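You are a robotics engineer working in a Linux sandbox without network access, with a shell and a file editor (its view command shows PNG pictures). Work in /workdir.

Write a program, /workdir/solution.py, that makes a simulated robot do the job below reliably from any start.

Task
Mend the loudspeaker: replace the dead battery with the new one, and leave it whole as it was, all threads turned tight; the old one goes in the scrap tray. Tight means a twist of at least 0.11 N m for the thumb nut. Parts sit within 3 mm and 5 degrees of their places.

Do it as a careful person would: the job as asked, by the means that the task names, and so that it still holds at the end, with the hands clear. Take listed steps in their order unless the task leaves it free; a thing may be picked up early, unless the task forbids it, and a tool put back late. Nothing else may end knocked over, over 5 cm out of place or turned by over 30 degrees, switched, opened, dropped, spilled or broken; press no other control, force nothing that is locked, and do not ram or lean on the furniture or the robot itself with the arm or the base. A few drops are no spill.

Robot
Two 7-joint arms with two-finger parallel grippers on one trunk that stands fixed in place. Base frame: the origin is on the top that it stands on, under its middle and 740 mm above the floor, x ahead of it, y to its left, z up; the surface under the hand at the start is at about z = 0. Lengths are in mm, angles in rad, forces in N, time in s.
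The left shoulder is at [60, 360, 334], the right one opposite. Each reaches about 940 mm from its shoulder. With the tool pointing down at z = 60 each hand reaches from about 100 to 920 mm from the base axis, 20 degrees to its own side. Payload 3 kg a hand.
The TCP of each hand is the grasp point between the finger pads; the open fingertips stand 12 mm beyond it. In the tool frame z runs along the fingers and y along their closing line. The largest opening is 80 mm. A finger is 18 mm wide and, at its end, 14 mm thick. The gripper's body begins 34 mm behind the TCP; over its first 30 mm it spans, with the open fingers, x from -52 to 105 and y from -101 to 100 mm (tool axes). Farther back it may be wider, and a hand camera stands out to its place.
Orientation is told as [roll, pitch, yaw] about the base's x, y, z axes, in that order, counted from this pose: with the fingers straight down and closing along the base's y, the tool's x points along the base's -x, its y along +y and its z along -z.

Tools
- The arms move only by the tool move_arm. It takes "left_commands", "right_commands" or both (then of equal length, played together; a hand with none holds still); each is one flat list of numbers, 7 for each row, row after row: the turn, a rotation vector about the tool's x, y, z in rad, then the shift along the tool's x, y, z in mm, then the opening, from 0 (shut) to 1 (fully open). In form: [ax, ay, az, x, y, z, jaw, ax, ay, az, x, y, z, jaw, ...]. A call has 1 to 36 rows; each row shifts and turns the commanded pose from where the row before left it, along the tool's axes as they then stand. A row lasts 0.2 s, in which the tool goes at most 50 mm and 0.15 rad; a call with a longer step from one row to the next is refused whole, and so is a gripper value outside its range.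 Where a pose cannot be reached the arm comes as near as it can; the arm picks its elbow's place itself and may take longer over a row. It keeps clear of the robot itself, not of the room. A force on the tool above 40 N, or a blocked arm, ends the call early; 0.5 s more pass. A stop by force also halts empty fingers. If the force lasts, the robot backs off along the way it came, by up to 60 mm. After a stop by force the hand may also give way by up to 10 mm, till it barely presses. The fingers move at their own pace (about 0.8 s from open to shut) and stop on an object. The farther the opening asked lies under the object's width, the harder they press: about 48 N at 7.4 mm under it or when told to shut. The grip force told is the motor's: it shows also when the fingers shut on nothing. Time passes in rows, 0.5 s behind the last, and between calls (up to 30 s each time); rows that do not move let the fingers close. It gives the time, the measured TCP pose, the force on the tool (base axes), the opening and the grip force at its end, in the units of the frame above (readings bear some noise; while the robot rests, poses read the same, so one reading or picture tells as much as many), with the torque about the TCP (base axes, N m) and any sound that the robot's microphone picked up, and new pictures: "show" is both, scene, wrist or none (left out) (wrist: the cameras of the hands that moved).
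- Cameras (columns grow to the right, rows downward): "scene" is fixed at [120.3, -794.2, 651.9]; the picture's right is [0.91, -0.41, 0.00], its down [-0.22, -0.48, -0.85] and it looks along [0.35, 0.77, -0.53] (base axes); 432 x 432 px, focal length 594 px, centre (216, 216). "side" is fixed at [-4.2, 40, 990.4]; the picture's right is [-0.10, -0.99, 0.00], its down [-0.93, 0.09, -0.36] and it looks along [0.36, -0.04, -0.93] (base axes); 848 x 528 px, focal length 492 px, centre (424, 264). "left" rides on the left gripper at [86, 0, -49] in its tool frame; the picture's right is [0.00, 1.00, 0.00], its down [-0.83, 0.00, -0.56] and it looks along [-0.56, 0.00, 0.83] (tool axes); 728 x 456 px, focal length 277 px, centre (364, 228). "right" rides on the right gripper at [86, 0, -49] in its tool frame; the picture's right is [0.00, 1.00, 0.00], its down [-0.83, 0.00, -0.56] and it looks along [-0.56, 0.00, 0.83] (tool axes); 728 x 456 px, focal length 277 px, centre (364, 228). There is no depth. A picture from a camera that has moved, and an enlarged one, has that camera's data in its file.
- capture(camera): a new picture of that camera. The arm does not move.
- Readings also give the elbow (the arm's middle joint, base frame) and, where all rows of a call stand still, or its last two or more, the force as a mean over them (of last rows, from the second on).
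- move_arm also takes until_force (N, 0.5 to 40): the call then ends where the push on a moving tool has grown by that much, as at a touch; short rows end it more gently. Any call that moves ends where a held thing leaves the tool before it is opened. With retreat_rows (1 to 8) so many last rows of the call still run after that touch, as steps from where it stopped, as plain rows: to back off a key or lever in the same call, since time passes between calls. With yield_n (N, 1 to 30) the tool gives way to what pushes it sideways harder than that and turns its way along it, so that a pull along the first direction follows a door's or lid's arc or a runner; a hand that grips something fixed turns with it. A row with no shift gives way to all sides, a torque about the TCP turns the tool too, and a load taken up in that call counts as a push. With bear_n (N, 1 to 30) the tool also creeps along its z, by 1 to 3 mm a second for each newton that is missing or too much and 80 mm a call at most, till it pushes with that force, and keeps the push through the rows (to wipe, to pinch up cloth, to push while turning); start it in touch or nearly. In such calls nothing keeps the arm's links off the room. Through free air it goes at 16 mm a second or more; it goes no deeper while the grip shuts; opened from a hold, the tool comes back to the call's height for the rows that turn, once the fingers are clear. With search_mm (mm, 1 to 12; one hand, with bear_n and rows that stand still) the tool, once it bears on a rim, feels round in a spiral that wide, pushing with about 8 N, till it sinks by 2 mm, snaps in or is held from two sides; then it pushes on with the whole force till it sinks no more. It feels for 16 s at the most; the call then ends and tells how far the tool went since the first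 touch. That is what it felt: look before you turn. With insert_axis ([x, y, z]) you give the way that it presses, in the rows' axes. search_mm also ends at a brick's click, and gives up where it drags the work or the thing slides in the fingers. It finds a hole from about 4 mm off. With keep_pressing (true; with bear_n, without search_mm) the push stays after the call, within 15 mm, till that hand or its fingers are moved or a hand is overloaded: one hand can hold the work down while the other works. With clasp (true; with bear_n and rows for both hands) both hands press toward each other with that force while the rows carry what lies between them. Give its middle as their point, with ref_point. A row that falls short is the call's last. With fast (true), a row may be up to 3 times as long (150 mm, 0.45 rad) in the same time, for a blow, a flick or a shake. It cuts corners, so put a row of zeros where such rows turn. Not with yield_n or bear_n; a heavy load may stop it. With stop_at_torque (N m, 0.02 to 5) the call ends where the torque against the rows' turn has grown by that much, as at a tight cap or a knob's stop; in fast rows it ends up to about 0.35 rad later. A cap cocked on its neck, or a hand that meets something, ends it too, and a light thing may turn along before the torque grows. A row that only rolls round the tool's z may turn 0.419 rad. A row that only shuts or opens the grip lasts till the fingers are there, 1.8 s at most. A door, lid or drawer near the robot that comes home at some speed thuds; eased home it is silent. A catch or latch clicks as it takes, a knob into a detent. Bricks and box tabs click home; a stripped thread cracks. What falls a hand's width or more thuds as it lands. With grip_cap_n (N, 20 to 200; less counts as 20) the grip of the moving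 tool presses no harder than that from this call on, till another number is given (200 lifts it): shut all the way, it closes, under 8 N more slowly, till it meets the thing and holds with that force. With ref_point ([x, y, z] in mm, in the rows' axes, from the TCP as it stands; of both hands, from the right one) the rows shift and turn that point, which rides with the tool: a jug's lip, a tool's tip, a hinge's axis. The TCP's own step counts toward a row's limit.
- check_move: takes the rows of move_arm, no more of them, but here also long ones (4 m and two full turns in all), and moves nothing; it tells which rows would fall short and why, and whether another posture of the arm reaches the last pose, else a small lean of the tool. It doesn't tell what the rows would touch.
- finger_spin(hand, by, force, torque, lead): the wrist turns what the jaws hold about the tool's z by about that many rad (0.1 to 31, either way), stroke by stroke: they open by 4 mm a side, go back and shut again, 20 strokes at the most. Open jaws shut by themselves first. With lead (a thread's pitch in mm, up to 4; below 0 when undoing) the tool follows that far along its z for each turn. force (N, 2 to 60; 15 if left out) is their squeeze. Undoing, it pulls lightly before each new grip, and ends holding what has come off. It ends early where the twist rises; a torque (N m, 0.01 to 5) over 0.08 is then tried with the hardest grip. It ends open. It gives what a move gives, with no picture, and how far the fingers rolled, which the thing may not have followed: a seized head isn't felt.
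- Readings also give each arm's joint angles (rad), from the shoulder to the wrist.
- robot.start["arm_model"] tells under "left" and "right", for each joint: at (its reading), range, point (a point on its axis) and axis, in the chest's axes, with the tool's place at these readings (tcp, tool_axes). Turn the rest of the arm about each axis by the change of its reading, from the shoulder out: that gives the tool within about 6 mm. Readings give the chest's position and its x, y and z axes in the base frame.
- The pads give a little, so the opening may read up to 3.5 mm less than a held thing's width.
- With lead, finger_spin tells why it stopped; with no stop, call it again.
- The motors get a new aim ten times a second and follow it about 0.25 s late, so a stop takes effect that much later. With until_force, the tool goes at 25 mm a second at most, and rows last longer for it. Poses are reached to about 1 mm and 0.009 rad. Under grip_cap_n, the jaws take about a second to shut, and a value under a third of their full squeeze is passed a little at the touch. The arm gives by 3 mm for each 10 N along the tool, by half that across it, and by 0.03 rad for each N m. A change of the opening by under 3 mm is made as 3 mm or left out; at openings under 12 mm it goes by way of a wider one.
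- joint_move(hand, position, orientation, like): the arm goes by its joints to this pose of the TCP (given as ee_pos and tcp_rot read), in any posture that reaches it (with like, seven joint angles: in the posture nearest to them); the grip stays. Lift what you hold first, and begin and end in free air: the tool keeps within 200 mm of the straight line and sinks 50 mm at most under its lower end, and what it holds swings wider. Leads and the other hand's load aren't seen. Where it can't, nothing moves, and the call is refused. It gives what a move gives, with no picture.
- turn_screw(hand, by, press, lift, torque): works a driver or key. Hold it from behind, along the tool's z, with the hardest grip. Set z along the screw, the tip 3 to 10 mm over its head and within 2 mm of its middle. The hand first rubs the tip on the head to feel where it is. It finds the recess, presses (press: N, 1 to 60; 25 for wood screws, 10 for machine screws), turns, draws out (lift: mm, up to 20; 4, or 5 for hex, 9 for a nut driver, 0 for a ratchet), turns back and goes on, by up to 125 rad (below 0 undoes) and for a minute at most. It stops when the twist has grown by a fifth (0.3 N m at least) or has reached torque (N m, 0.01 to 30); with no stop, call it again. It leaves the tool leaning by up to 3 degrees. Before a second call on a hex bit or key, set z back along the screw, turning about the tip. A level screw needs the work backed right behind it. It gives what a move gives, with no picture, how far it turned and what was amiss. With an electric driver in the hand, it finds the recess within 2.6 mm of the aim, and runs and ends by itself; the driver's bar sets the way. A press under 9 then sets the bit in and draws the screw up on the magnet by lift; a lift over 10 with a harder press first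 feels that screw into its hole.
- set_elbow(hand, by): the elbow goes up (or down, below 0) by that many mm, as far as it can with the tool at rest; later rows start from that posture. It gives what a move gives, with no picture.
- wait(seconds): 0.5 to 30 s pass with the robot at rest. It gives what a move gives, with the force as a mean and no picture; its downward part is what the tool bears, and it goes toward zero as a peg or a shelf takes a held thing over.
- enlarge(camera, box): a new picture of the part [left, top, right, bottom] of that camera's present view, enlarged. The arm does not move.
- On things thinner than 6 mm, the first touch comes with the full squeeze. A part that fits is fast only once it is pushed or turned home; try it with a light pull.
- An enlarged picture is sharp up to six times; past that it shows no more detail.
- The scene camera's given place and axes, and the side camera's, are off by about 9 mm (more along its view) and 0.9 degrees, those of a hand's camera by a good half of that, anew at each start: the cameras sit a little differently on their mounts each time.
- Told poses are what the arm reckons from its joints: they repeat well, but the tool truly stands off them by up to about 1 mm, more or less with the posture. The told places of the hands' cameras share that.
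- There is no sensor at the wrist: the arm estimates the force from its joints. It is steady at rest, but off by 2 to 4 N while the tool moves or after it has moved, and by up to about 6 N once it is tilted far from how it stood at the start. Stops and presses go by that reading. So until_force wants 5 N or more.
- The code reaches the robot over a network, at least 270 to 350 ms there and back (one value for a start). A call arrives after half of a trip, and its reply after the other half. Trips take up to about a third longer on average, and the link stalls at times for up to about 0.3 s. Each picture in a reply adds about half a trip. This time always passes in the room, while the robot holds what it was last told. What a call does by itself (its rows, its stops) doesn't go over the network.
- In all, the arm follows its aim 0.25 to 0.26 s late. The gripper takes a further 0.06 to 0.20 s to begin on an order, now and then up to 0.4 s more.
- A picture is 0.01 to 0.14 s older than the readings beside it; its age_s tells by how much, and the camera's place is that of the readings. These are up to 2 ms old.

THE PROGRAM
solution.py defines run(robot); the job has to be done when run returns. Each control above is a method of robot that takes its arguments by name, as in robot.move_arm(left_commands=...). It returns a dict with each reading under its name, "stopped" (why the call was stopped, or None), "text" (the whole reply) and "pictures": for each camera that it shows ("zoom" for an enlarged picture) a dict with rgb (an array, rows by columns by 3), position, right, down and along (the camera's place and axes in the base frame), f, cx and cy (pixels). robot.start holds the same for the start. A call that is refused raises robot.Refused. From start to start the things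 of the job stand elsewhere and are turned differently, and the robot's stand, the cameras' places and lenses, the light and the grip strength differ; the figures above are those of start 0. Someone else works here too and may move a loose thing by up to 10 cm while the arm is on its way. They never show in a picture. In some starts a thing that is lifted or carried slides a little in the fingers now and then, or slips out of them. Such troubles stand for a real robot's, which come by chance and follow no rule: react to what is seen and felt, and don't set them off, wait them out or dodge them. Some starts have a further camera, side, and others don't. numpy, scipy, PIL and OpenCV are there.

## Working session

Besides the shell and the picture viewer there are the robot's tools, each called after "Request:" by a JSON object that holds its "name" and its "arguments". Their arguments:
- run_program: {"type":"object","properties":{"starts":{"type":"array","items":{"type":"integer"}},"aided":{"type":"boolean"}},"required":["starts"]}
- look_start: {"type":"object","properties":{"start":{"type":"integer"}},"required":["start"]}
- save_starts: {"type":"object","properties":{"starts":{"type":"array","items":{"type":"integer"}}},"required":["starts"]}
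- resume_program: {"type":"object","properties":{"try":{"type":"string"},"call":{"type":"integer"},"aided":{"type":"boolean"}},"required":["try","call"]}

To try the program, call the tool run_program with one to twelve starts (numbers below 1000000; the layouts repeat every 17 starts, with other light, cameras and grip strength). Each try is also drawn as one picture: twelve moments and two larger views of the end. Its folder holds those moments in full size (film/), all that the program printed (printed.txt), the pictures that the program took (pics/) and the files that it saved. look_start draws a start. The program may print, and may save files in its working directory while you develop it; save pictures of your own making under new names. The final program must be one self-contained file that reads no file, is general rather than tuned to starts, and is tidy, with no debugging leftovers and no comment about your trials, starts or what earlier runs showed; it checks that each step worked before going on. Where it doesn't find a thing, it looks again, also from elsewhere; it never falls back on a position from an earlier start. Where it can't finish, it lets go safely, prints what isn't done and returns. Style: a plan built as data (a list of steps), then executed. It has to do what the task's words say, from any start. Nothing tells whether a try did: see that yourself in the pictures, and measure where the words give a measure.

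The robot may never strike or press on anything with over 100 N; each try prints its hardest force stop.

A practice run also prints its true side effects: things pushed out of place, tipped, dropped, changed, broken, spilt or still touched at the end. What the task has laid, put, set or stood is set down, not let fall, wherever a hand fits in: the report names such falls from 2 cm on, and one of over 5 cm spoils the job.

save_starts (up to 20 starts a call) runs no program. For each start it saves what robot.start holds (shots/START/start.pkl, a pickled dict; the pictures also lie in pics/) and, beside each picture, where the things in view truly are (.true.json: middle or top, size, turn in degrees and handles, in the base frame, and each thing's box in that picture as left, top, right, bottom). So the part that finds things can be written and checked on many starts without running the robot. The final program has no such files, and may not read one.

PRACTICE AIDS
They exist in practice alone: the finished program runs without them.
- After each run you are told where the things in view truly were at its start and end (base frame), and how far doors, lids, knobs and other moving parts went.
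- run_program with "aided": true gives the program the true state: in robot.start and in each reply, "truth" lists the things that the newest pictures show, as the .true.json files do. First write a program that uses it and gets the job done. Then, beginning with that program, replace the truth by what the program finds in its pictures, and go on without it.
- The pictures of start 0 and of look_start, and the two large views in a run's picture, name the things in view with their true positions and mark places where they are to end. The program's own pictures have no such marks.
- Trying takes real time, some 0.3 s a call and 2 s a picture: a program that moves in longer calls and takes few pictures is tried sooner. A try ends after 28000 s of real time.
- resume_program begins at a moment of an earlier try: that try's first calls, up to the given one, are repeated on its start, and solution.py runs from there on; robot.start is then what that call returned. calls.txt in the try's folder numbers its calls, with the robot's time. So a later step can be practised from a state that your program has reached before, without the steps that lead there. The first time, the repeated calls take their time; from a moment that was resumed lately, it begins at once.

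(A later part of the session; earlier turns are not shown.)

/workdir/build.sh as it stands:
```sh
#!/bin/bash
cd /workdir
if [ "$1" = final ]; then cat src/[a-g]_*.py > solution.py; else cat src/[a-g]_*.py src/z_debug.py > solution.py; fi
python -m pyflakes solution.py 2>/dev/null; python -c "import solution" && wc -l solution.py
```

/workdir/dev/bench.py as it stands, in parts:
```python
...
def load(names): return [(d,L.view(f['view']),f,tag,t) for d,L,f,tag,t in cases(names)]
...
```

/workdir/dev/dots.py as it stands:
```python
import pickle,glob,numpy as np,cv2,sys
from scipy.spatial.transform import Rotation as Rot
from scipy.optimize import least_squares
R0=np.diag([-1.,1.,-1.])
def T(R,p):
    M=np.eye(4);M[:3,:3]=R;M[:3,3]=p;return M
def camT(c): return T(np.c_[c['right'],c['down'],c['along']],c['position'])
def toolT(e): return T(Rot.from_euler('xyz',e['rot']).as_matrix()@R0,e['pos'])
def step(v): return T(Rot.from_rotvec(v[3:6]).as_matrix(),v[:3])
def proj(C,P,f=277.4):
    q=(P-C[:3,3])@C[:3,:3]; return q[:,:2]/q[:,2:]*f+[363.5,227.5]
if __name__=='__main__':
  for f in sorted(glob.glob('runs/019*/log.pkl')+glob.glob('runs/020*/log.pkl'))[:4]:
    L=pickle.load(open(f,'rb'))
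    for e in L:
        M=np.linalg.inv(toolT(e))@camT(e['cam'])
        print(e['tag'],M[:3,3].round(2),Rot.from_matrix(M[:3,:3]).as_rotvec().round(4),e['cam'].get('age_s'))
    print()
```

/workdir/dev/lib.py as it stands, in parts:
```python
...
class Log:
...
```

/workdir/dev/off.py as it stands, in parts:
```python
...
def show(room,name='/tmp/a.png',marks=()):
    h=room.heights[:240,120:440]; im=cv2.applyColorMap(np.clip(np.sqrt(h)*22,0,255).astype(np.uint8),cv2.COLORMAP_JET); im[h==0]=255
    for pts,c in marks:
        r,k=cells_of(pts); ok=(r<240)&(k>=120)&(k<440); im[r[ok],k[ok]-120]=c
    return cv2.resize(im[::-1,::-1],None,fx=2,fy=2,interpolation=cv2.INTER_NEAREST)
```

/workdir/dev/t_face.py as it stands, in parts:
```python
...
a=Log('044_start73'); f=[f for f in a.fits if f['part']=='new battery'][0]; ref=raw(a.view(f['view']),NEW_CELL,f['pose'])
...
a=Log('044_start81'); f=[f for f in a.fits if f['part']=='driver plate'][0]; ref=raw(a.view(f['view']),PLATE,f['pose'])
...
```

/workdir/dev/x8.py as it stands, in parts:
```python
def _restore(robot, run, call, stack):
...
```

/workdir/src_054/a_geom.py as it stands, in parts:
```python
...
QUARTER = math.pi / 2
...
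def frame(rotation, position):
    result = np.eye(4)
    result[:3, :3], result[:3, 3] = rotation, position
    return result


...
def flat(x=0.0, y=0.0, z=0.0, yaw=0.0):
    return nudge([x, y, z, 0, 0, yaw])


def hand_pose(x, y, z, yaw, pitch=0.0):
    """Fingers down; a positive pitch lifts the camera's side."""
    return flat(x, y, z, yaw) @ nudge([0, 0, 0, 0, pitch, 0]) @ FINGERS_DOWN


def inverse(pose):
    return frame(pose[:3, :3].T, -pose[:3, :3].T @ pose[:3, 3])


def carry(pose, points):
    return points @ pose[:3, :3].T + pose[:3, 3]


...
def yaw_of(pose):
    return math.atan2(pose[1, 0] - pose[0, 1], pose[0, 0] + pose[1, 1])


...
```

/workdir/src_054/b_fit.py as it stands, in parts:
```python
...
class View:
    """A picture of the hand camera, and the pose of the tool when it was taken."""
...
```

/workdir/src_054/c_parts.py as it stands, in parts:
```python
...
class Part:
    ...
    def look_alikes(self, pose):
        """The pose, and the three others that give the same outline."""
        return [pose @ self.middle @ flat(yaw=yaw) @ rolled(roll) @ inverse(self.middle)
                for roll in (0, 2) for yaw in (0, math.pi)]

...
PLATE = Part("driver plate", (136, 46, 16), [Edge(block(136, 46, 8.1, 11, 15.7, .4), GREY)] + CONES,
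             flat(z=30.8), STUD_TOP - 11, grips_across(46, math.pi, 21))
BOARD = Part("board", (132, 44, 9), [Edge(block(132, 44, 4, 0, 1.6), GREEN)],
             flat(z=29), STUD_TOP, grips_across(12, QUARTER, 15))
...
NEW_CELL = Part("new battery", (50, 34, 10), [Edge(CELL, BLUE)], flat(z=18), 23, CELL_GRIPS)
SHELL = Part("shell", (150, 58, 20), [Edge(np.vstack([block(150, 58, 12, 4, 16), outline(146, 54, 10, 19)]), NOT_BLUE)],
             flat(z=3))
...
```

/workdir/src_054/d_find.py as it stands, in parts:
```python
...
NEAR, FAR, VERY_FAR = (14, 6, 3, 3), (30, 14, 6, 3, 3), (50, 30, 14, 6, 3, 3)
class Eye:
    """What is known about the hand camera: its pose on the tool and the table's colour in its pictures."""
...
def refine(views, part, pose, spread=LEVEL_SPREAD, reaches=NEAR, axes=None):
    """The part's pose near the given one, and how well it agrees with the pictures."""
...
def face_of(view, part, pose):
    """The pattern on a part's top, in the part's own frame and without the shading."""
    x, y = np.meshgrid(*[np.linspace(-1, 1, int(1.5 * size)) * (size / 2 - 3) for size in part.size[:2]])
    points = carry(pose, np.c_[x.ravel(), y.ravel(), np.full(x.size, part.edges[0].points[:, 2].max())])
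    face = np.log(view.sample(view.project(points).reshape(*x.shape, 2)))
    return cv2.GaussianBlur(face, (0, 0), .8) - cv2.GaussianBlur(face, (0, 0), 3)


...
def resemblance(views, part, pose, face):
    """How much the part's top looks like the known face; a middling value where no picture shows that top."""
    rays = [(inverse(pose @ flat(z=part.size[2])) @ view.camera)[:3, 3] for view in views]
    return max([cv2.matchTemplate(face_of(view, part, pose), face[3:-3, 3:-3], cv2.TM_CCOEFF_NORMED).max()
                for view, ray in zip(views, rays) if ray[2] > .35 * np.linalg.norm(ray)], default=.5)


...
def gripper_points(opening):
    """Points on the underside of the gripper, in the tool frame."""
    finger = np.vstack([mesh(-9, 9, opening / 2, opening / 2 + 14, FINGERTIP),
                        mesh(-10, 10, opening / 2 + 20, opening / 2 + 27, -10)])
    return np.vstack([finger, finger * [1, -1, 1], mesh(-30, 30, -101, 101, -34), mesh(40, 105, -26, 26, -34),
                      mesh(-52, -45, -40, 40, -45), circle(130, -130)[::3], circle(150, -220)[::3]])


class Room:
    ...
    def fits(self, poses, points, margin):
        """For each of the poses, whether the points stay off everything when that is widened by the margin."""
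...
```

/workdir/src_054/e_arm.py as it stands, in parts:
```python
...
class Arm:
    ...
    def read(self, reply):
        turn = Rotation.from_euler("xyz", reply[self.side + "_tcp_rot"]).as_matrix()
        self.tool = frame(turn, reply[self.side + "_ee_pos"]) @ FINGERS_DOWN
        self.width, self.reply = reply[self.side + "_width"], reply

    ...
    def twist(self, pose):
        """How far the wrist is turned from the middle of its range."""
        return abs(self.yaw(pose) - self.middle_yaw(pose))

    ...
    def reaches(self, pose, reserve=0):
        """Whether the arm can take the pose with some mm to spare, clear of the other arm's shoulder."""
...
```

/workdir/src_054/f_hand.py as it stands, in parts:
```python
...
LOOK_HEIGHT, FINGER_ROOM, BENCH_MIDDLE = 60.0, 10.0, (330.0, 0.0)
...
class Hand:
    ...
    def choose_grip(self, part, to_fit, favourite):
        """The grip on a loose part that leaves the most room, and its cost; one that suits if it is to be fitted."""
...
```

View /workdir/runs/056_start99/film.png

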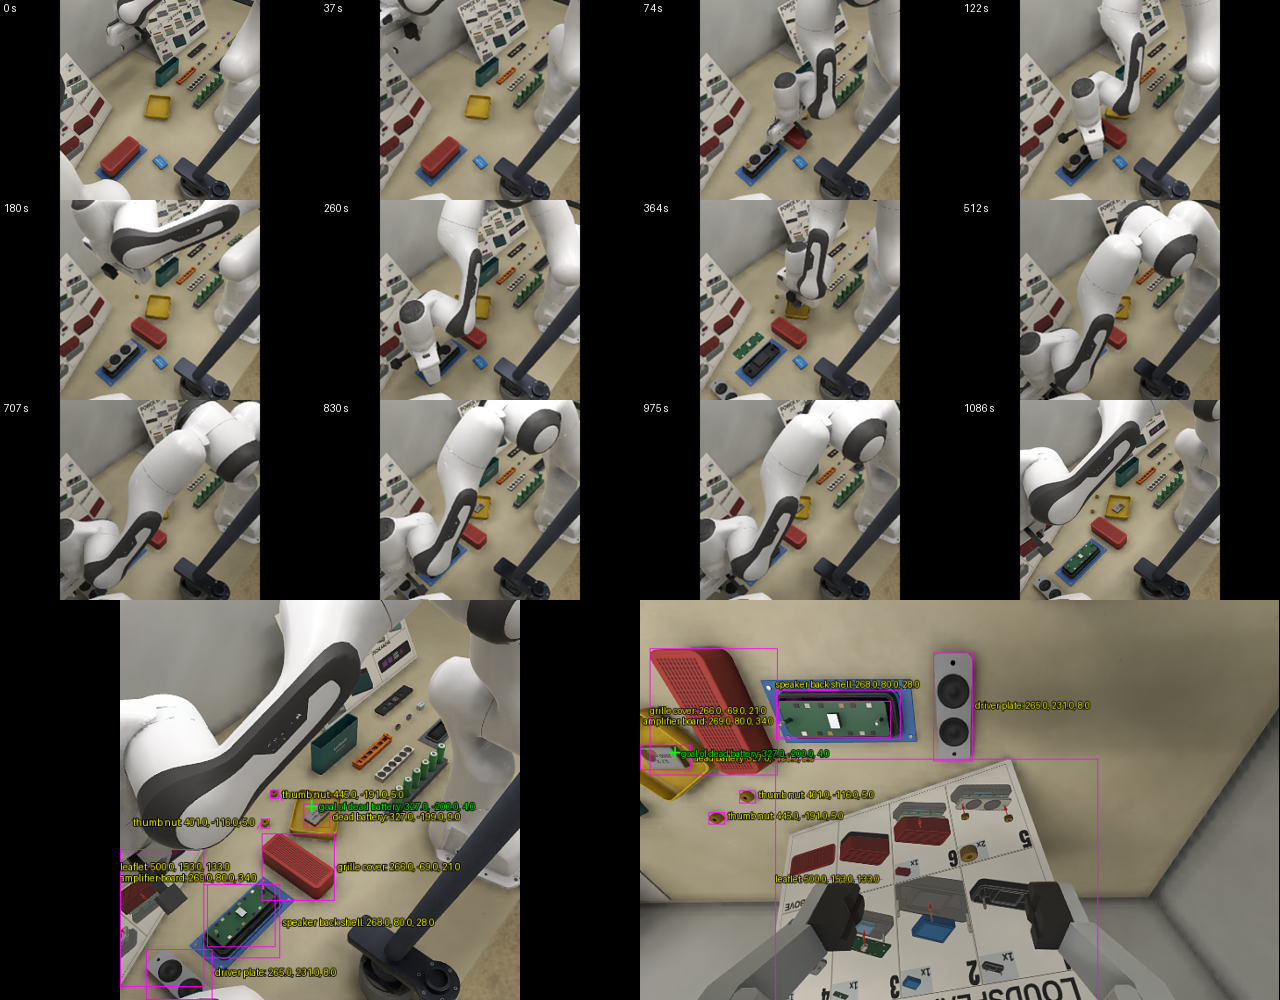

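```bash
cd /workdir; ls runs/056_start99 runs/056_start99/pics | head -120 | tr '\n' ' '; echo; cat src/z_debug.py; cat dev/lib.py; cat dev/restore.py; cat dev/x8.py; cat dev/off.py
```

```text
runs/056_start99: calls.txt film film.png pics printed.txt solution.py  runs/056_start99/pics: 000_left.json 000_left.png 000_right.json 000_right.png 000_scene.json 000_scene.png 000_side.json 000_side.png 005_right.json 005_right.png 007_right.json 007_right.png 008_right.json 008_right.png 010_right.json 010_right.png 012_right.json 012_right.png 013_right.json 013_right.png 015_right.json 015_right.png 017_right.json 017_right.png 019_right.json 019_right.png 022_right.json 022_right.png 032_right.json 032_right.png 037_right.json 037_right.png 038_right.json 038_right.png 040_right.json 040_right.png 041_right.json 041_right.png 070_right.json 070_right.png 071_right.json 071_right.png 072_right.json 072_right.png 076_right.json 076_right.png 077_right.json 077_right.png 080_right.json 080_right.png 081_right.json 081_right.png 107_right.json 107_right.png 108_right.json 108_right.png 109_right.json 109_right.png 113_right.json 113_right.png 114_right.json 114_right.png 116_right.json 116_right.png 119_right.json 119_right.png 120_right.json 120_right.png 123_right.json 123_right.png 125_right.json 125_right.png 126_right.json 126_right.png 128_right.json 128_right.png 130_right.json 130_right.png 133_right.json 133_right.png 134_right.json 134_right.png 136_right.json 136_right.png 138_right.json 138_right.png 139_right.json 139_right.png 140_right.json 140_right.png 144_right.json 144_right.png 145_right.json 145_right.png 146_right.json 146_right.png 147_right.json 147_right.png 149_right.json 149_right.png 150_right.json 150_right.png 152_right.json 152_right.png 153_right.json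 153_right.png 157_right.json 157_right.png 158_right.json 158_right.png 160_right.json 


# ================================================================ development only
import sys, pickle, time, traceback
_run = run
_LOG = dict(views=[], fits=[], moves=[])
def _p(pose): return "(%.1f %.1f %.1f | %.1f t%.1f)" % (*pose[:3, 3], math.degrees(yaw_of(pose)), math.degrees(tilt_of(pose)))
def _caller(n=2):
    return ">".join(f.name for f in traceback.extract_stack()[:-n] if f.name not in ("run", "_w", "<module>", "<listcomp>", "move", "feel", "follow", "carry_out", "main") and f.filename == _caller.__code__.co_filename)
def _hook(owner, name, after):
    old = getattr(owner, name) if owner else globals()[name]
    def _w(*a, **k):
        r = old(*a, **k); after(r, *a, **k); return r
    setattr(owner, name, _w) if owner else globals().__setitem__(name, _w)
_N = [0]
def _read(r, arm, reply):
    if reply is arm.robot.start: return
    _N[0] += 1; s = arm.side
    ex = [l.replace("the force on the tool changed by as much as was asked; the commanded pose now lies on the row's line, as far along as the tool got", "TOUCH").replace("the torque grew by the amount asked; the commanded pose is now the measured one", "TWIST").replace(" (right hand)", "")[:250] for l in reply["text"].split("\n") if not l.startswith(("left_", "right_", "left j", "right j", "time_s", "chest", "head ", "stops so", "picture"))]
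    d = (arm.tool - arm.aim)[:3, 3]
    _LOG["moves"].append((_N[0], _caller(), arm.aim, arm.tool, reply[s + "_joint angles"], reply["stopped"]))
    print("#%d t%.0f %s %s d%s F%s Tz%.2f w%.1f q%.1f" % (_N[0], reply["time_s"], _caller(), _p(arm.tool @ FINGERS_DOWN), d.round(1).tolist(), reply[s + "_wrist_force"], reply[s + "_ft_torque"][2], arm.width, reply[s + "_joint angles"][2]), *ex)
    if reply.get("truth"): _LOG["truth"] = reply["truth"]
def _view(r, view, picture, tool, eye):
    view.n = len(_LOG["views"])
    _LOG["views"].append(dict(call=_N[0], tag=_caller(), jpg=cv2.imencode(".png", picture["rgb"])[1], cam={k: picture[k] for k in picture if k != "rgb"}, tool=tool, truth=_LOG.pop("truth", None)))
    _LOG["eye"] = eye
def _refine(r, views, part, pose, *a, **k):
    c = _caller().replace(">refine_held", "")
    if "search" in c or "triangulate" in c: return
    _LOG["fits"].append(dict(view=views[0].n, part=part.name, prior=pose, pose=r[0], agreement=r[1], tag=c))
    t = ""
    for o in _LOG["views"][views[0].n]["truth"] or []:
        if "centre" in o and o["name"].split()[-1] == part.name.split()[-1] and np.linalg.norm(np.array(o["centre"][:2]) - r[0][:2, 3]) < 25: t += " TRUE %s %s %s z%s" % (o["centre"][:2], o["yaw"], o.get("tilt"), o["foot_top_z"][0])
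    print("     fit v%d %s %s -> %s a%.2f%s" % (views[0].n, part.name, _p(pose), _p(r[0]), r[1], t))
_refine0 = refine
_hook(Arm, "read", _read); _hook(View, "__init__", _view); _hook(None, "refine", _refine)
_hook(Bench, "spot", lambda r, b, v, p: print("     spot v%d %s %s" % (v.n, p.name, _p(b.loose[p]) if r else "NOT SEEN")))
_hook(Hand, "lower", lambda r, h, *a: print("     gap %.1f" % r))
_hook(Hand, "choose_grip", lambda r, h, p, *a: print("     grip", [g is r[0] for g in p.grips].index(True), r[0].side, r[0].suits, "c%.1f" % r[1]))
def _truth(view, part):
    return [(o["centre"], o["yaw"], o.get("tilt"), o["foot_top_z"]) for o in _LOG["views"][view.n]["truth"] or [] if "centre" in o and o["name"].split()[-1] == part.name.split()[-1] and (part.name[:4] not in ("dead", "new ") or o["name"] == part.name)]
_hook(None, "triangulate", lambda r, v, p, *a: print("     tri v%d %s %s TRUE %s" % (v[0].n, p.name, [_p(q @ p.middle) + " a%.2f" % _refine0(v, p, q, [1e-4] * 6, (4,))[1] for q in r[:3]], _truth(v[0], p))))
_hook(Bench, "note", lambda r, b, p, q: print("     note", p.name, _p(b.place_of(p))))
_carry = carry_out
def carry_out(step, hand, refused):
    print("==", step.aim); _LOG["hand"] = hand
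    return _carry(step, hand, refused)
def run(robot):
    real = sys.stdout; sys.stdout = open("out.txt", "w", buffering=1); t0 = time.process_time()
    try:
        _run(robot)
    except Exception:
        print("CRASH", traceback.format_exc())
    h = _LOG.pop("hand"); e = _LOG.pop("eye", None)
    pickle.dump(dict(_LOG, mount=h.eye.mount, table=h.eye.table_colour, ground=h.bench.ground.astype(np.int16)), open("log.pkl", "wb"))
    sys.stdout.flush(); sys.stdout = real
    L = open("out.txt").read().splitlines()
    print("\n".join([l[:160] for l in L if l.startswith(("While", "Not done", "The loud", "CRASH"))][:12]), "cpu %.0f" % (time.process_time() - t0))
import sys,time,pickle,glob,os; sys.path.insert(0,'dev')
exec(''.join(open('src/'+f).read() for f in sorted(os.listdir('src')) if f[0] in 'abcdefg'))
import dots
np.set_printoptions(suppress=True,linewidth=170,legacy='1.25')
NOM=frame(Rotation.from_rotvec([-0.468,-0.468,1.5196]).as_matrix(),[86.0,0,-48.3])
_c=open('dev/cal.py').read(); exec(_c[_c.index('def draw'):_c.index('def shapefit')])
_c=open('dev/shapes.py').read(); exec(_c[_c.index('def joint'):_c.rindex('if __name__')])
def crop(v,items,pad=15,W=560,reach=3):
    q=np.vstack([v.project(carry(p,e[0].points)) for e,p in items]); a=np.clip(q.min(0)-pad,0,v.size-2).astype(int); b=np.clip(q.max(0)+pad,a+2,v.size).astype(int)
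    return draw(v,items,reach=reach,box=(*a,*b),scale=max(1,min(6,int(W/max(b-a)))))
def survey_set(f):
    L=pickle.load(open(f,'rb')); eye=Eye(L[0]['cam'],dots.toolT(L[0]))
    mk=lambda e:View(dict(e['cam'],rgb=e['rgb']),dots.toolT(e),eye)
    v=mk(L[1]); eye.learn_table(v); V=[mk(e) for e in L]
    T={o['name']:flat(*o['centre'][:2],o['foot_top_z'][0],np.radians(o['yaw'])) for e in L for o in e['truth'] if 'centre' in o}
    cov=eye.calibrate(V[3:],T['grille cover'])
    return V,T,cov
SETS=sorted(glob.glob('runs/019*/log.pkl')+glob.glob('runs/02[01]*/log.pkl'))
PARTS={p.name:p for p in (COVER,*NUTS,PLATE,BOARD,DEAD_CELL,NEW_CELL,SHELL,TRAY)}
class Log:
    def __init__(s,run):
        s.dir=glob.glob('runs/'+run+'*')[0] if not os.path.isdir('runs/'+run) else 'runs/'+run
        s.L=pickle.load(open(s.dir+'/log.pkl','rb')); s.eye=Eye.__new__(Eye); s.eye.mount=s.L['mount']; s.eye.table_colour=s.L['table']; s.fits=s.L['fits']
    def view(s,n):
        e=s.L['views'][n]; v=View(dict(e['cam'],rgb=cv2.imdecode(e['jpg'],1)),e['tool'],s.eye); v.n=n; v.tag=e['tag']; v.truth=e['truth']; return v
    def fit(s,n,k=0): return [f for f in s.fits if f['view']==n][k]
    def crop(s,n,k=0,**kw):
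        f=s.fit(n,k); im=crop(s.view(n),[(PARTS[f['part']].edges,f['pose'])],**kw).copy(); cv2.putText(im,'%s v%d %.2f'%(s.dir[5:],n,f['agreement']),(3,16),0,.5,(0,0,255),1); return im
    def raw(s,n): return cv2.imdecode(s.L['views'][n]['jpg'],1)[...,::-1].copy()
def _restore(robot, run, call, stack):
    L = pickle.load(open("/workdir/runs/%s/log.pkl" % run, "rb"))
    hand = Hand(robot); _LOG["hand"] = hand; b = hand.bench
    hand.eye.mount, hand.eye.table_colour, b.ground = L["mount"], L["table"], L["ground"].astype(np.float32)
    P = {p.name: p for p in (COVER, *NUTS, PLATE, BOARD, DEAD_CELL, NEW_CELL, SHELL, TRAY)}
    b.stack = stack
    for f in L["fits"]:
        e = L["views"][f["view"]]; p = P[f["part"]]
        if e["call"] > call: break
        if f["tag"].endswith("inspect_speaker") and p in (SHELL, PLATE, COVER): b.speaker = levelled(f["pose"] @ inverse(p.seat), 0)
        if f["tag"].endswith("inspect_speaker") and p in (BOARD, PLATE, COVER) and p not in b.faces:
            b.faces[p] = face_of(View(dict(e["cam"], rgb=cv2.imdecode(e["jpg"], 1)), e["tool"], hand.eye), p, f["pose"])
        if f["tag"].endswith("inspect") and p is NEW_CELL and p not in b.faces:
            v = View(dict(e["cam"], rgb=cv2.imdecode(e["jpg"], 1)), e["tool"], hand.eye)
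            b.faces[p] = max([face_of(v, p, o) for o in p.look_alikes(f["pose"])[:2]], key=label_side)
        if f["tag"].endswith(("lay_aside", "inspect")) and p not in stack: b.loose[p] = f["pose"]
    for e in L["views"]:
        for o in e["truth"] or []:
            if e["call"] <= call and "centre" in o and o["name"] in ("scrap tray", "new battery") and P[o["name"]] not in stack and o["foot_top_z"][0] < 2:
                b.loose[P[o["name"]]] = flat(*o["centre"][:2], 0, math.radians(o["yaw"]))
    return hand
def _restore(robot, run, call, stack):
    L = pickle.load(open("/workdir/runs/%s/log.pkl" % run, "rb"))
    hand = Hand(robot); _LOG["hand"] = hand; b = hand.bench
    hand.eye.mount, hand.eye.table_colour, b.ground = L["mount"], L["table"], L["ground"].astype(np.float32)
    P = {p.name: p for p in (COVER, *NUTS, PLATE, BOARD, DEAD_CELL, NEW_CELL, SHELL, TRAY)}
    b.stack = stack
    for f in L["fits"]:
        e = L["views"][f["view"]]; p = P[f["part"]]
        if e["call"] > call: break
        if f["tag"].endswith("inspect_speaker") and p in (SHELL, PLATE, COVER): b.speaker = levelled(f["pose"] @ inverse(p.seat), 0)
        if f["tag"].endswith("inspect_speaker") and p in (BOARD, PLATE, COVER) and p not in b.faces:
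            b.faces[p] = face_of(View(dict(e["cam"], rgb=cv2.imdecode(e["jpg"], 1)), e["tool"], hand.eye), p, f["pose"])
        if f["tag"].endswith("inspect") and p is NEW_CELL and p not in b.faces:
            v = View(dict(e["cam"], rgb=cv2.imdecode(e["jpg"], 1)), e["tool"], hand.eye)
            b.faces[p] = max([face_of(v, p, o) for o in p.look_alikes(f["pose"])[:2]], key=label_side)
        if f["tag"].endswith(("lay_aside", "inspect")) and p not in stack: b.loose[p] = f["pose"]
    for e in L["views"]:
        for o in e["truth"] or []:
            if e["call"] <= call and "centre" in o and o["name"] in ("scrap tray", "new battery") and P[o["name"]] not in stack and o["foot_top_z"][0] < 2:
                b.loose[P[o["name"]]] = flat(*o["centre"][:2], 0, math.radians(o["yaw"]))
    return hand
def _run(robot):
    x = robot.start["right_ee_pos"][0]
    if x < 300: hand = _restore(robot, "044_start81", 198, [SHELL, NEW_CELL, BOARD]); last = flat(241, 106, 0, -1.57)
    else: hand = _restore(robot, "044_start79", 137, [SHELL, DEAD_CELL, BOARD]); last = flat(345, -30, 0, -.7)
    if x < 300: hand.bench.loose[COVER] = flat(177, 126, 0, -1.623)
    hand.locate(PLATE, last)

    hand.set_right(PLATE)
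exec(open('dev/lib.py').read())
_LOG={}
exec(open('dev/restore.py').read())
class FakeRobot:
    start=pickle.load(open('shots/0/start.pkl','rb'))
def show(room,name='/tmp/a.png',marks=()):
    h=room.heights[:240,120:440]; im=cv2.applyColorMap(np.clip(np.sqrt(h)*22,0,255).astype(np.uint8),cv2.COLORMAP_JET); im[h==0]=255
    for pts,c in marks:
        r,k=cells_of(pts); ok=(r<240)&(k>=120)&(k<440); im[r[ok],k[ok]-120]=c
    return cv2.resize(im[::-1,::-1],None,fx=2,fy=2,interpolation=cv2.INTER_NEAREST)
```

```bash
cd /workdir; ./build.sh; sed -n '110,215p' runs/056_start99/calls.txt | cut -c1-140 | head -12
```

```text
1569 solution.py
110 380.4 s move_arm
111 385.0 s move_arm
112 389.6 s move_arm
113 395.0 s move_arm
114 399.6 s move_arm
115 401.3 s move_arm
116 406.9 s move_arm
117 410.2 s move_arm
118 411.6 s move_arm
119 414.4 s move_arm
120 417.9 s move_arm
121 419.9 s joint_move
```

Request:
{"name": "run_program", "arguments": {"starts": [99], "aided": true}}

```text
start 99: the program ran to its end; ended at 777 s after 218 calls; force stops 0; side effects: none; picture: runs/057_start99/film.png
truly, at the start (base frame, mm): new battery middle [154.0, -5.0, 5.0], turned 170.0 degrees; grille cover middle [268.0, 80.0, 40.0], turned -90.0 degrees; scrap tray top [327.0, -200.0, 4.0], turned 121.0 degrees; power bank sleeve middle [418.0, -375.0, 41.0], turned -90.0 degrees; leaflet middle [500.0, 153.0, 133.0], turned -69.0 degrees; scrap tray middle [327.0, -200.0, 12.0], turned -59.0 degrees; upper cell spacer middle [353.0, -440.0, 12.0], turned -90.0 degrees; round cell middle [208.0, -330.0, 36.0], turned -90.0 degrees; lower cell spacer middle [288.0, -440.0, 7.0], turned -90.0 degrees; round cell middle [208.0, -364.0, 36.0], turned -90.0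 degrees; round cell middle [208.0, -398.0, 36.0], turned -90.0 degrees; round cell middle [208.0, -432.0, 36.0], turned -90.0 degrees; usb module middle [358.0, -555.0, 6.0], turned -90.0 degrees; round cell middle [208.0, -466.0, 36.0], turned -90.0 degrees; leaflet middle [587.0, -640.0, 133.0], turned -90.0 degrees; round cell middle [208.0, -500.0, 36.0], turned -90.0 degrees
truly, at the end (base frame, mm): grille cover middle [268.0, 80.0, 40.0], turned -90.0 degrees; dead battery middle [329.0, -201.0, 9.0], turned -89.0 degrees; scrap tray top [327.0, -200.0, 4.0], turned 121.0 degrees; speaker back shell middle [268.0, 80.0, 28.0], turned -90.0 degrees; leaflet middle [500.0, 153.0, 133.0], turned -69.0 degrees; scrap tray middle [327.0, -200.0, 12.0], turned -59.0 degrees
The loudspeaker is mended. cpu 32
```

```bash
cd /workdir; grep -n "==\|grip \|lay_aside.*fit\|fit.*driver plate" runs/057_start99/out.txt | cut -c1-170 | sed -n 1,70p; cat runs/056_start99/pics/160_right.json; ls runs/056_start99/pics | grep png | tail -n +60 | tr '\n' ' '
```

```text
1:== lift the hands clear
5:== find the speaker and map the bench
15:== take off the cover
38:== unscrew the right nut
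44:     fit v13 driver plate (267.6 79.5 30.8 | -90.2 t0.0) -> (268.3 79.9 30.8 | -90.2 t0.0) a0.94 TRUE [268.0, 80.0] -90.0 0 z31.0
67:     fit v16 driver plate (268.3 79.9 30.8 | -90.2 t0.0) -> (267.7 80.2 31.3 | -89.9 t0.2) a0.91 TRUE [268.0, 80.0] -90.0 0 z31.0
68:     fit v15 driver plate (268.3 79.9 30.8 | -90.2 t0.0) -> (267.8 80.3 30.9 | -90.0 t0.1) a0.84 TRUE [268.0, 80.0] -90.0 0 z31.0
79:== unscrew the left nut
87:     fit v20 driver plate (268.3 79.9 30.8 | -90.2 t0.0) -> (268.0 79.8 30.8 | -89.8 t0.0) a0.94 TRUE [268.0, 80.0] -90.0 0 z31.0
110:     fit v23 driver plate (268.0 79.8 30.8 | -89.8 t0.0) -> (267.7 79.8 31.1 | -89.6 t0.3) a0.53 TRUE [268.0, 79.0] -89.0 0 z31.0
111:     fit v22 driver plate (268.0 79.8 30.8 | -89.8 t0.0) -> (267.5 79.8 31.2 | -89.6 t0.2) a0.52 TRUE [268.0, 79.0] -89.0 0 z31.0
122:== take out the driver plate
131:     fit v27 driver plate (268.0 79.8 30.8 | -89.8 t0.0) -> (268.0 79.2 30.8 | -89.5 t0.0) a0.97 TRUE [268.0, 79.0] -89.0 0 z31.0
134:     fit v28 driver plate (268.0 79.2 30.8 | -89.5 t0.0) -> (268.2 78.6 30.8 | -89.4 t0.0) a0.92 TRUE [268.0, 79.0] -89.0 0 z30.0
135:     fit v28 driver plate (268.2 78.6 30.8 | -89.4 t0.0) -> (268.2 78.8 30.3 | -89.5 t0.2) a0.97 TRUE [268.0, 79.0] -89.0 0 z30.0
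138:     fit v29 driver plate (490.9 -159.4 54.6 | -89.5 t0.2) -> (490.9 -159.3 54.6 | -89.6 t0.3) a0.80 TRUE [491.0, -159.0] -89.0 0 z55.0
139:     fit v29 driver plate (490.9 -159.4 54.6 | -89.5 t0.2) -> (490.9 -159.4 54.6 | -89.5 t0.2) a0.79 TRUE [491.0, -159.0] -89.0 0 z55.0
144:     fit v30 driver plate (490.0 -160.0 0.0 | -89.5 t0.0) -> (490.5 -158.6 -0.0 | -89.5 t0.0) a0.98 TRUE [491.0, -159.0] -89.0 0 z0.0
145:== take out the board
167:== put the dead battery in the scrap tray
192:== put in the new battery
203:     grip 3 0 False c3.0
204:     grip 3 0 False c3.0
207:     grip 3 0 False c2.0
220:     grip 0 0 True c0.0
221:     grip 0 0 True c0.0
224:     grip 0 0 True c-1.0
237:== put back the board
248:     grip 0 0 True c0.0
249:     grip 0 0 True c0.0
252:     grip 0 0 True c-1.0
265:== put back the driver plate
274:     grip 0 0 True c0.0
275:     grip 0 0 True c0.0
277:     fit v60 driver plate (489.5 -158.9 -0.0 | -89.7 t0.0) -> (490.6 -158.5 -0.0 | -89.5 t0.0) a1.00 TRUE [491.0, -159.0] -89.0 0 z0.0
278:     grip 0 0 True c-1.0
281:     fit v61 driver plate (490.6 -158.5 -0.0 | -89.5 t0.0) -> (491.3 -159.1 -0.0 | -89.5 t0.0) a0.85 TRUE [492.0, -159.0] -89.0 0 z0.0
282:     fit v61 driver plate (491.3 -159.1 -0.0 | -89.5 t0.0) -> (491.3 -159.0 -0.1 | -89.5 t0.3) a0.85 TRUE [492.0, -159.0] -89.0 0 z0.0
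285:     fit v62 driver plate (268.3 80.4 56.6 | -89.9 t0.4) -> (268.2 80.3 56.7 | -89.9 t0.5) a0.99 TRUE [268.0, 81.0] -90.0 0 z56.0
286:     fit v62 driver plate (268.3 80.4 56.6 | -89.9 t0.4) -> (268.3 80.4 56.6 | -89.9 t0.4) a0.99 TRUE [268.0, 81.0] -90.0 0 z56.0
291:     fit v63 driver plate (267.9 79.9 30.8 | -90.0 t0.0) -> (268.1 80.1 30.8 | -89.9 t0.0) a0.95 TRUE [268.0, 80.0] -90.0 0 z31.0
292:== screw the right nut tight
299:     fit v65 driver plate (268.1 80.1 30.8 | -89.9 t0.0) -> (267.9 80.1 30.8 | -89.9 t0.0) a0.95 TRUE [268.0, 80.0] -90.0 0 z31.0
300:     grip 0 0 True c0.0
301:     grip 0 0 True c0.0
304:     grip 0 0 True c-1.0
337:== screw the left nut tight
343:     fit v70 driver plate (267.9 80.1 30.8 | -89.9 t0.0) -> (267.6 79.9 30.8 | -89.5 t0.0) a0.95 TRUE [268.0, 80.0] -89.0 0 z31.0
344:     grip 0 0 True c0.0
345:     grip 0 0 True c0.0
348:     grip 0 0 True c-1.0
381:== clip the cover on
387:     fit v75 driver plate (267.6 79.9 30.8 | -89.5 t0.0) -> (268.1 80.1 30.8 | -89.4 t0.0) a0.92 TRUE [268.0, 80.0] -89.0 0 z31.0
388:     grip 0 0 True c0.0
389:     grip 0 0 True c0.0
392:     grip 0 0 True c-1.0
407:== check the speaker and stand back
{"position": [268.5, 79.5, 190.9], "right": [-1.0, 0.0071, -0.0019], "down": [0.0071, 1.0, 0.0018], "along": [0.0019, 0.0018, -1.0], "f": 277.4, "cx": 364.0, "cy": 228.0, "age_s": 0.037}168_right.png 169_right.png 171_right.png 172_right.png 173_right.png 175_right.png 176_right.png 180_right.png 181_right.png 183_right.png 184_right.png 188_right.png 189_right.png 191_right.png 192_right.png 195_right.png 196_right.png 198_right.png 199_right.png 200_right.png 202_right.png 203_right.png 207_right.png 208_right.png 210_right.png 211_right.png 214_right.png 215_right.png 217_right.png 219_right.png 222_right.png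 223_right.png 224_right.png 225_right.png 226_right.png 229_right.png 230_right.png 233_right.png 234_right.png 236_right.png 237_right.png 241_right.png 242_right.png 243_right.png 245_right.png 246_right.png 249_right.png 250_right.png 251_right.png 252_right.png 254_right.png 256_right.png 257_right.png 260_right.png 261_right.png 263_right.png 264_right.png 268_right.png 269_right.png 271_right.png 272_right.png 275_right.png 276_right.png 278_right.png 279_right.png 281_right.png 283_right.png 284_right.png 287_right.png 288_right.png 290_right.png 291_right.png 294_right.png 295_right.png 298_right.png 299_right.png 302_right.png 303_right.png 304_right.png 305_right.png 306_right.png 308_right.png 309_right.png 313_right.png 314_right.png 316_right.png 317_right.png 320_right.png 321_right.png 323_right.png 324_right.png 328_right.png 329_right.png 330_right.png 331_right.png 332_right.png 334_right.png 335_right.png 338_right.png 339_right.png 341_right.png 342_right.png 346_right.png 347_right.png 349_right.png 350_right.png 353_right.png 354_right.png 355_right.png 356_right.png 357_right.png 359_right.png 361_right.png 364_right.png 365_right.png 367_right.png 368_right.png 371_right.png 372_right.png 374_right.png 375_right.png 378_right.png 
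```

```bash
cd /workdir; cat > dev/t99.py <<'E'
exec(open('dev/off.py').read())
hand=_restore(FakeRobot,"057_start99",190,[SHELL,NEW_CELL,BOARD])
b=hand.bench
print({p.name:(q[:2,3].round().tolist(),round(math.degrees(yaw_of(q)))) for p,q in b.loose.items()})
b.loose.pop(PLATE,None)
for yaw in (0,math.pi):
    b.loose[PLATE]=place=flat(265,231,0,yaw)
    room=b.room(PLATE)
    for n,g in enumerate(PLATE.grips[:4]):
        pose=place@g.pose; pts=gripper_points(g.width+FINGER_ROOM)
        print(yaw,n,g.suits,round(math.degrees(hand.arm.yaw(pose))),hand.arm.reaches(pose),round(hand.arm.twist(pose),2),[int(room.fits([pose],pts,m)[0]) for m in (-20,-10,-5,0,2.5,5,10)])
    print(hand.choose_grip(PLATE,True,None)[1])
place=flat(265,231,0,0)
cv2.imwrite('/tmp/a.png',show(b.room(),marks=[(carry(place@PLATE.grips[0].pose,gripper_points(56)),(0,0,0))]))
E
python3 dev/t99.py; python3 - <<'E'
import json,glob,numpy as np
for n in [116,119,120,123,125,126,128,130,207,208,210,211,214,215,217,219,222,223,224,225,226,229,230,233,234]:
    try: j=json.load(open('/workdir/runs/056_start99/pics/%03d_right.json'%n))
    except: continue
    print(n,j['position'],np.round(j['right'],2),np.round(j['along'],2))
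E
```

```text
{'cover': ([265.0, -69.0], 180), 'right nut': ([445.0, -192.0], 180), 'left nut': ([384.0, -86.0], -179), 'driver plate': ([491.0, -159.0], -89), 'scrap tray': ([327.0, -200.0], -59)}
0 0 True 180 True 1.12 [1, 1, 1, 0, 0, 0, 0]
0 1 False 0 True 2.02 [1, 1, 1, 0, 0, 0, 0]
0 2 False 180 True 1.12 [1, 1, 1, 1, 1, 1, 0]
0 3 False 0 True 2.02 [1, 1, 1, 1, 1, 1, 0]
3.04
3.141592653589793 0 True 0 True 2.02 [1, 1, 1, 0, 0, 0, 0]
3.141592653589793 1 False 180 True 1.12 [1, 1, 1, 0, 0, 0, 0]
3.141592653589793 2 False 0 True 2.02 [1, 1, 1, 1, 1, 1, 0]
3.141592653589793 3 False 180 True 1.12 [1, 1, 1, 1, 1, 1, 0]
3.06
116 [268.3, -4.9, 160.0] [-1.  0. -0.] [ 0.    0.56 -0.83]
119 [268.2, -4.9, 99.6] [-1.    0.01 -0.  ] [ 0.01  0.56 -0.83]
120 [182.1, 246.6, 124.5] [0.01 1.   0.01] [ 0.56  0.   -0.83]
123 [180.8, 247.6, 128.9] [0.01 1.   0.  ] [ 0.56 -0.01 -0.83]
125 [287.3, -84.0, 430.1] [-1.  0. -0.] [ 0.01  0.3  -0.96]
126 [182.8, 81.6, 151.4] [0.01 1.   0.  ] [ 0.56 -0.   -0.83]
128 [182.7, 80.9, 91.6] [0.01 1.   0.  ] [ 0.56  0.   -0.83]
130 [269.2, 65.6, 117.1] [0.   1.   0.01] [ 0.57  0.   -0.82]
207 [179.5, 231.4, 131.7] [0. 1. 0.] [ 0.56 -0.   -0.83]
208 [180.7, 232.0, 131.2] [0. 1. 0.] [ 0.56 -0.   -0.83]
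210 [180.0, 232.4, 71.0] [0. 1. 0.] [ 0.56 -0.   -0.83]
211 [179.8, 232.0, 125.8] [0. 1. 0.] [ 0.56 -0.   -0.83]
214 [179.7, 231.7, 130.7] [0. 1. 0.] [ 0.56 -0.   -0.83]
215 [179.6, 231.8, 130.6] [0. 1. 0.] [ 0.56 -0.   -0.83]
217 [179.3, 231.8, 71.0] [0. 1. 0.] [ 0.56 -0.   -0.83]
219 [179.6, 231.7, 125.5] [0. 1. 0.] [ 0.56 -0.   -0.83]
222 [179.4, 231.7, 131.1] [0. 1. 0.] [ 0.56 -0.   -0.83]
223 [287.6, -82.6, 431.4] [-1.  0. -0.] [ 0.    0.29 -0.96]
224 [268.0, 81.1, 191.0] [-1.  0.  0.] [-0. -0. -1.]
225 [179.7, 235.1, 129.1] [0.01 1.   0.01] [ 0.56  0.   -0.83]
226 [180.0, 232.6, 132.0] [0.01 1.   0.01] [ 0.56  0.   -0.83]
229 [179.8, 232.3, 71.3] [0.01 1.   0.01] [ 0.56  0.   -0.83]
230 [180.4, 232.1, 126.1] [0.01 1.   0.01] [ 0.56  0.   -0.83]
233 [179.5, 231.3, 131.0] [0.01 1.   0.01] [ 0.56  0.   -0.83]
234 [179.8, 231.0, 131.8] [0.01 1.   0.01] [ 0.56  0.   -0.83]
```

View /tmp/a.png

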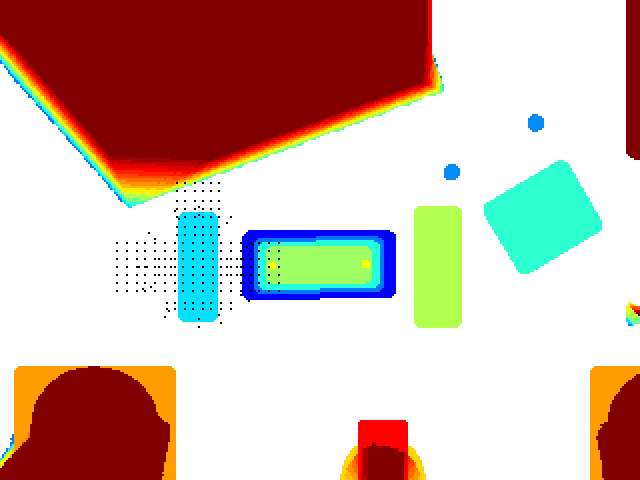

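```bash
cd /workdir; python3 - <<'E'
import json,glob,numpy as np,cv2
for f in sorted(glob.glob('runs/056_start99/pics/*_right.json')):
    n=int(f.split('/')[-1][:3])
    j=json.load(open(f))
    if n>200 and j['position'][1]>150 and abs(j['right'][1]-1)>.05: print(n,j['position'],np.round(j['right'],2),np.round(j['along'],2))
ims=[cv2.imread('runs/056_start99/pics/%03d_right.png'%n)[20:400,230:500] for n in (41,116,207,208)]
cv2.imwrite('/tmp/a.png',cv2.resize(np.hstack(ims),None,fx=1.3,fy=1.3))
E
cat dev/t_face.py
```

```text
exec(open('dev/lib.py').read())
def raw(view, part, pose):
    x, y = np.meshgrid(*[np.linspace(-1, 1, int(1.5 * size)) * (size / 2 - 3) for size in part.size[:2]])
    points = carry(pose, np.c_[x.ravel(), y.ravel(), np.full(x.size, part.edges[0].points[:, 2].max())])
    return np.log(view.sample(view.project(points).reshape(*x.shape, 2)))
bp=lambda f,s:cv2.GaussianBlur(f,(0,0),.8)-cv2.GaussianBlur(f,(0,0),s)
def m(a,b,s): return float(cv2.matchTemplate(bp(a,s),bp(b,s)[3:-3,3:-3],cv2.TM_CCOEFF_NORMED).max())
R={}
for d in sorted(glob.glob('runs/038*')+glob.glob('runs/044*')+glob.glob('runs/034*')):
    a=Log(d[5:])
    for name in ('new battery','board','driver plate','cover'):
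        P=PARTS[name]; F=[f for f in a.fits if f['part']==name and f['tag'].endswith(('inspect','inspect_speaker')) and f['agreement']>.55 and tilt_of(f['pose'])<.6]
        if len(F)<2: continue
        ref=raw(a.view(F[0]['view']),P,F[0]['pose'])
        for f in F[1:]:
            v=a.view(f['view']); o=[raw(v,P,q) for q in P.look_alikes(f['pose'])[:2]]
            R.setdefault(name,[]).append([x for s in (8,4,2.5) for x in sorted(m(q,ref,s) for q in o)[::-1]])
for k,v in R.items(): print(k,len(v)); print(np.percentile(v,[0,10,50,100],axis=0).round(2))
a=Log('044_start73'); f=[f for f in a.fits if f['part']=='new battery'][0]; ref=raw(a.view(f['view']),NEW_CELL,f['pose'])
p=flat(247.2,210.6,0,np.radians(90.4))
for s in (8,4,2.5): print(s,[round(m(raw(a.view(n),NEW_CELL,q),ref,s),2) for n in (60,61,62,64) for q in NEW_CELL.look_alikes(p)[:2]])
a=Log('044_start81'); f=[f for f in a.fits if f['part']=='driver plate'][0]; ref=raw(a.view(f['view']),PLATE,f['pose'])
p=flat(241,106,-11,np.radians(91))
for s in (8,4,2.5): print(s,[round(m(raw(a.view(n),PLATE,q),ref,s),2) for n in (96,97,98) for q in PLATE.look_alikes(p)[:2]])
```

View /tmp/a.png

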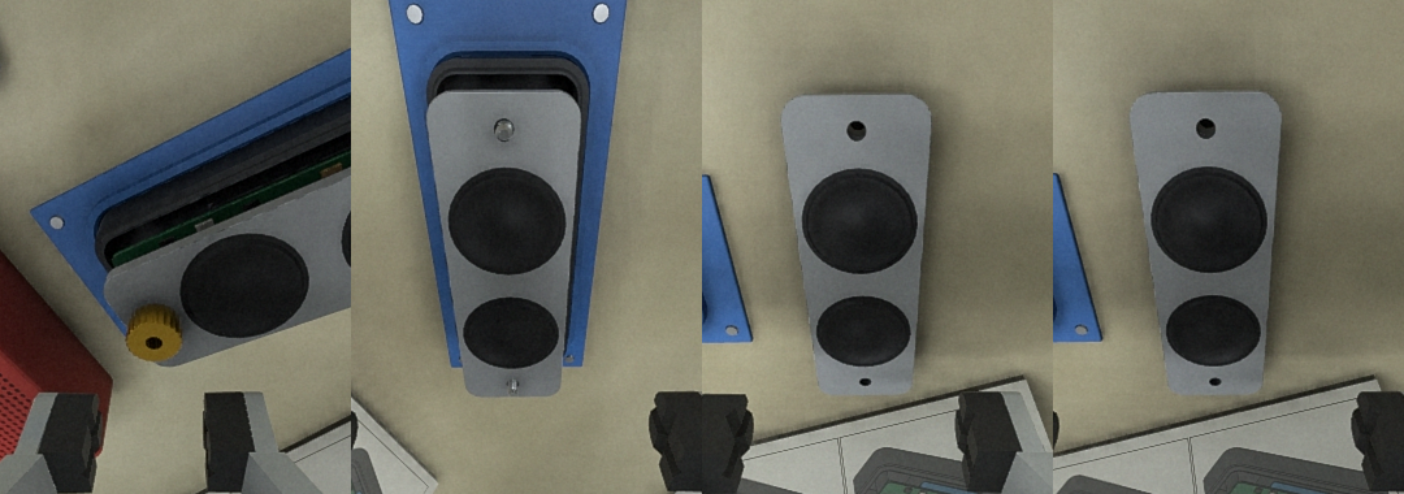

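```bash
cd /workdir; python3 - <<'E'
import json,glob,numpy as np,cv2
for f in sorted(glob.glob('runs/056_start99/pics/*_right.json')):
    n=int(f.split('/')[-1][:3])
    j=json.load(open(f))
    if 185<n<212: print(n,j['position'],np.round(j['right'],2),np.round(j['along'],2))
E
cat > dev/t99b.py <<'E'
exec(open('dev/lib.py').read())
import json
a=Log('057_start99')
def V(n):
    j=json.load(open('runs/056_start99/pics/%03d_right.json'%n)); j['rgb']=cv2.imread('runs/056_start99/pics/%03d_right.png'%n)[...,::-1]
    cam=frame(Rotation.from_matrix(np.c_[j['right'],j['down'],j['along']]).as_matrix(),j['position'])
    e0=Eye(pickle.load(open('shots/0/start.pkl','rb'))['pictures']['right'],hand_pose(568.0,-304.5,280.5,0))
    return View(j,cam@inverse(e0.mount),a.eye)
v=V(40); p,ag=refine([v],PLATE,flat(268,80,30.8,-QUARTER)); print(p[:3,3],ag); face=face_of(v,PLATE,p)
for n,y in ((123,246),(198,246),(199,231),(200,231),(207,231),(208,231),(215,231),(225,231),(226,231)):
    v=V(n); p,ag=refine([v],PLATE,flat(265,y,0,math.pi),reaches=FAR)
    print(n,p[:3,3].round(1),round(ag,2),[round(float(resemblance([v],PLATE,o,face)),2) for o in PLATE.look_alikes(p)[:2]])
E
python3 dev/t99b.py
```

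```text
188 [179.3, 230.9, 130.7] [0. 1. 0.] [ 0.56  0.   -0.83]
189 [179.1, 230.9, 131.5] [0. 1. 0.] [ 0.56  0.   -0.83]
191 [179.0, 231.8, 71.6] [0. 1. 0.] [ 0.56  0.   -0.83]
192 [179.0, 231.3, 126.2] [0. 1. 0.] [ 0.56  0.   -0.83]
195 [179.1, 231.8, 131.2] [0. 1. 0.] [ 0.56  0.   -0.83]
196 [288.1, -83.0, 430.7] [-1. -0. -0.] [ 0.    0.3  -0.96]
198 [268.0, 80.7, 191.1] [-1.  0. -0.] [ 0.  0. -1.]
199 [179.9, 235.6, 129.3] [0. 1. 0.] [ 0.56 -0.   -0.83]
200 [179.5, 232.9, 131.5] [0. 1. 0.] [ 0.56 -0.   -0.83]
202 [179.3, 232.3, 71.1] [0. 1. 0.] [ 0.56 -0.   -0.83]
203 [179.2, 231.7, 126.4] [0. 1. 0.] [ 0.56 -0.   -0.83]
207 [179.5, 231.4, 131.7] [0. 1. 0.] [ 0.56 -0.   -0.83]
208 [180.7, 232.0, 131.2] [0. 1. 0.] [ 0.56 -0.   -0.83]
210 [180.0, 232.4, 71.0] [0. 1. 0.] [ 0.56 -0.   -0.83]
211 [179.8, 232.0, 125.8] [0. 1. 0.] [ 0.56 -0.   -0.83]
[268.94550859  80.86853244  30.79998478] 0.9375
123 [266.5 246.9  -0. ] 0.99 [0.68, 0.68]
198 [265.9 232.6  -0. ] 0.94 [0.2, 0.18]
199 [265.9 231.7  -0. ] 0.98 [0.68, 0.68]
200 [265.5 231.8  -0. ] 0.98 [0.68, 0.68]
207 [266.  231.5  -0. ] 1.0 [0.67, 0.67]
208 [266.3 231.5  -0. ] 0.99 [0.68, 0.68]
215 [265.3 231.1  -0. ] 0.96 [0.67, 0.68]
225 [265.8 231.7  -0. ] 0.95 [0.68, 0.68]
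226 [265.8 231.6  -0. ] 1.0 [0.67, 0.68]
```

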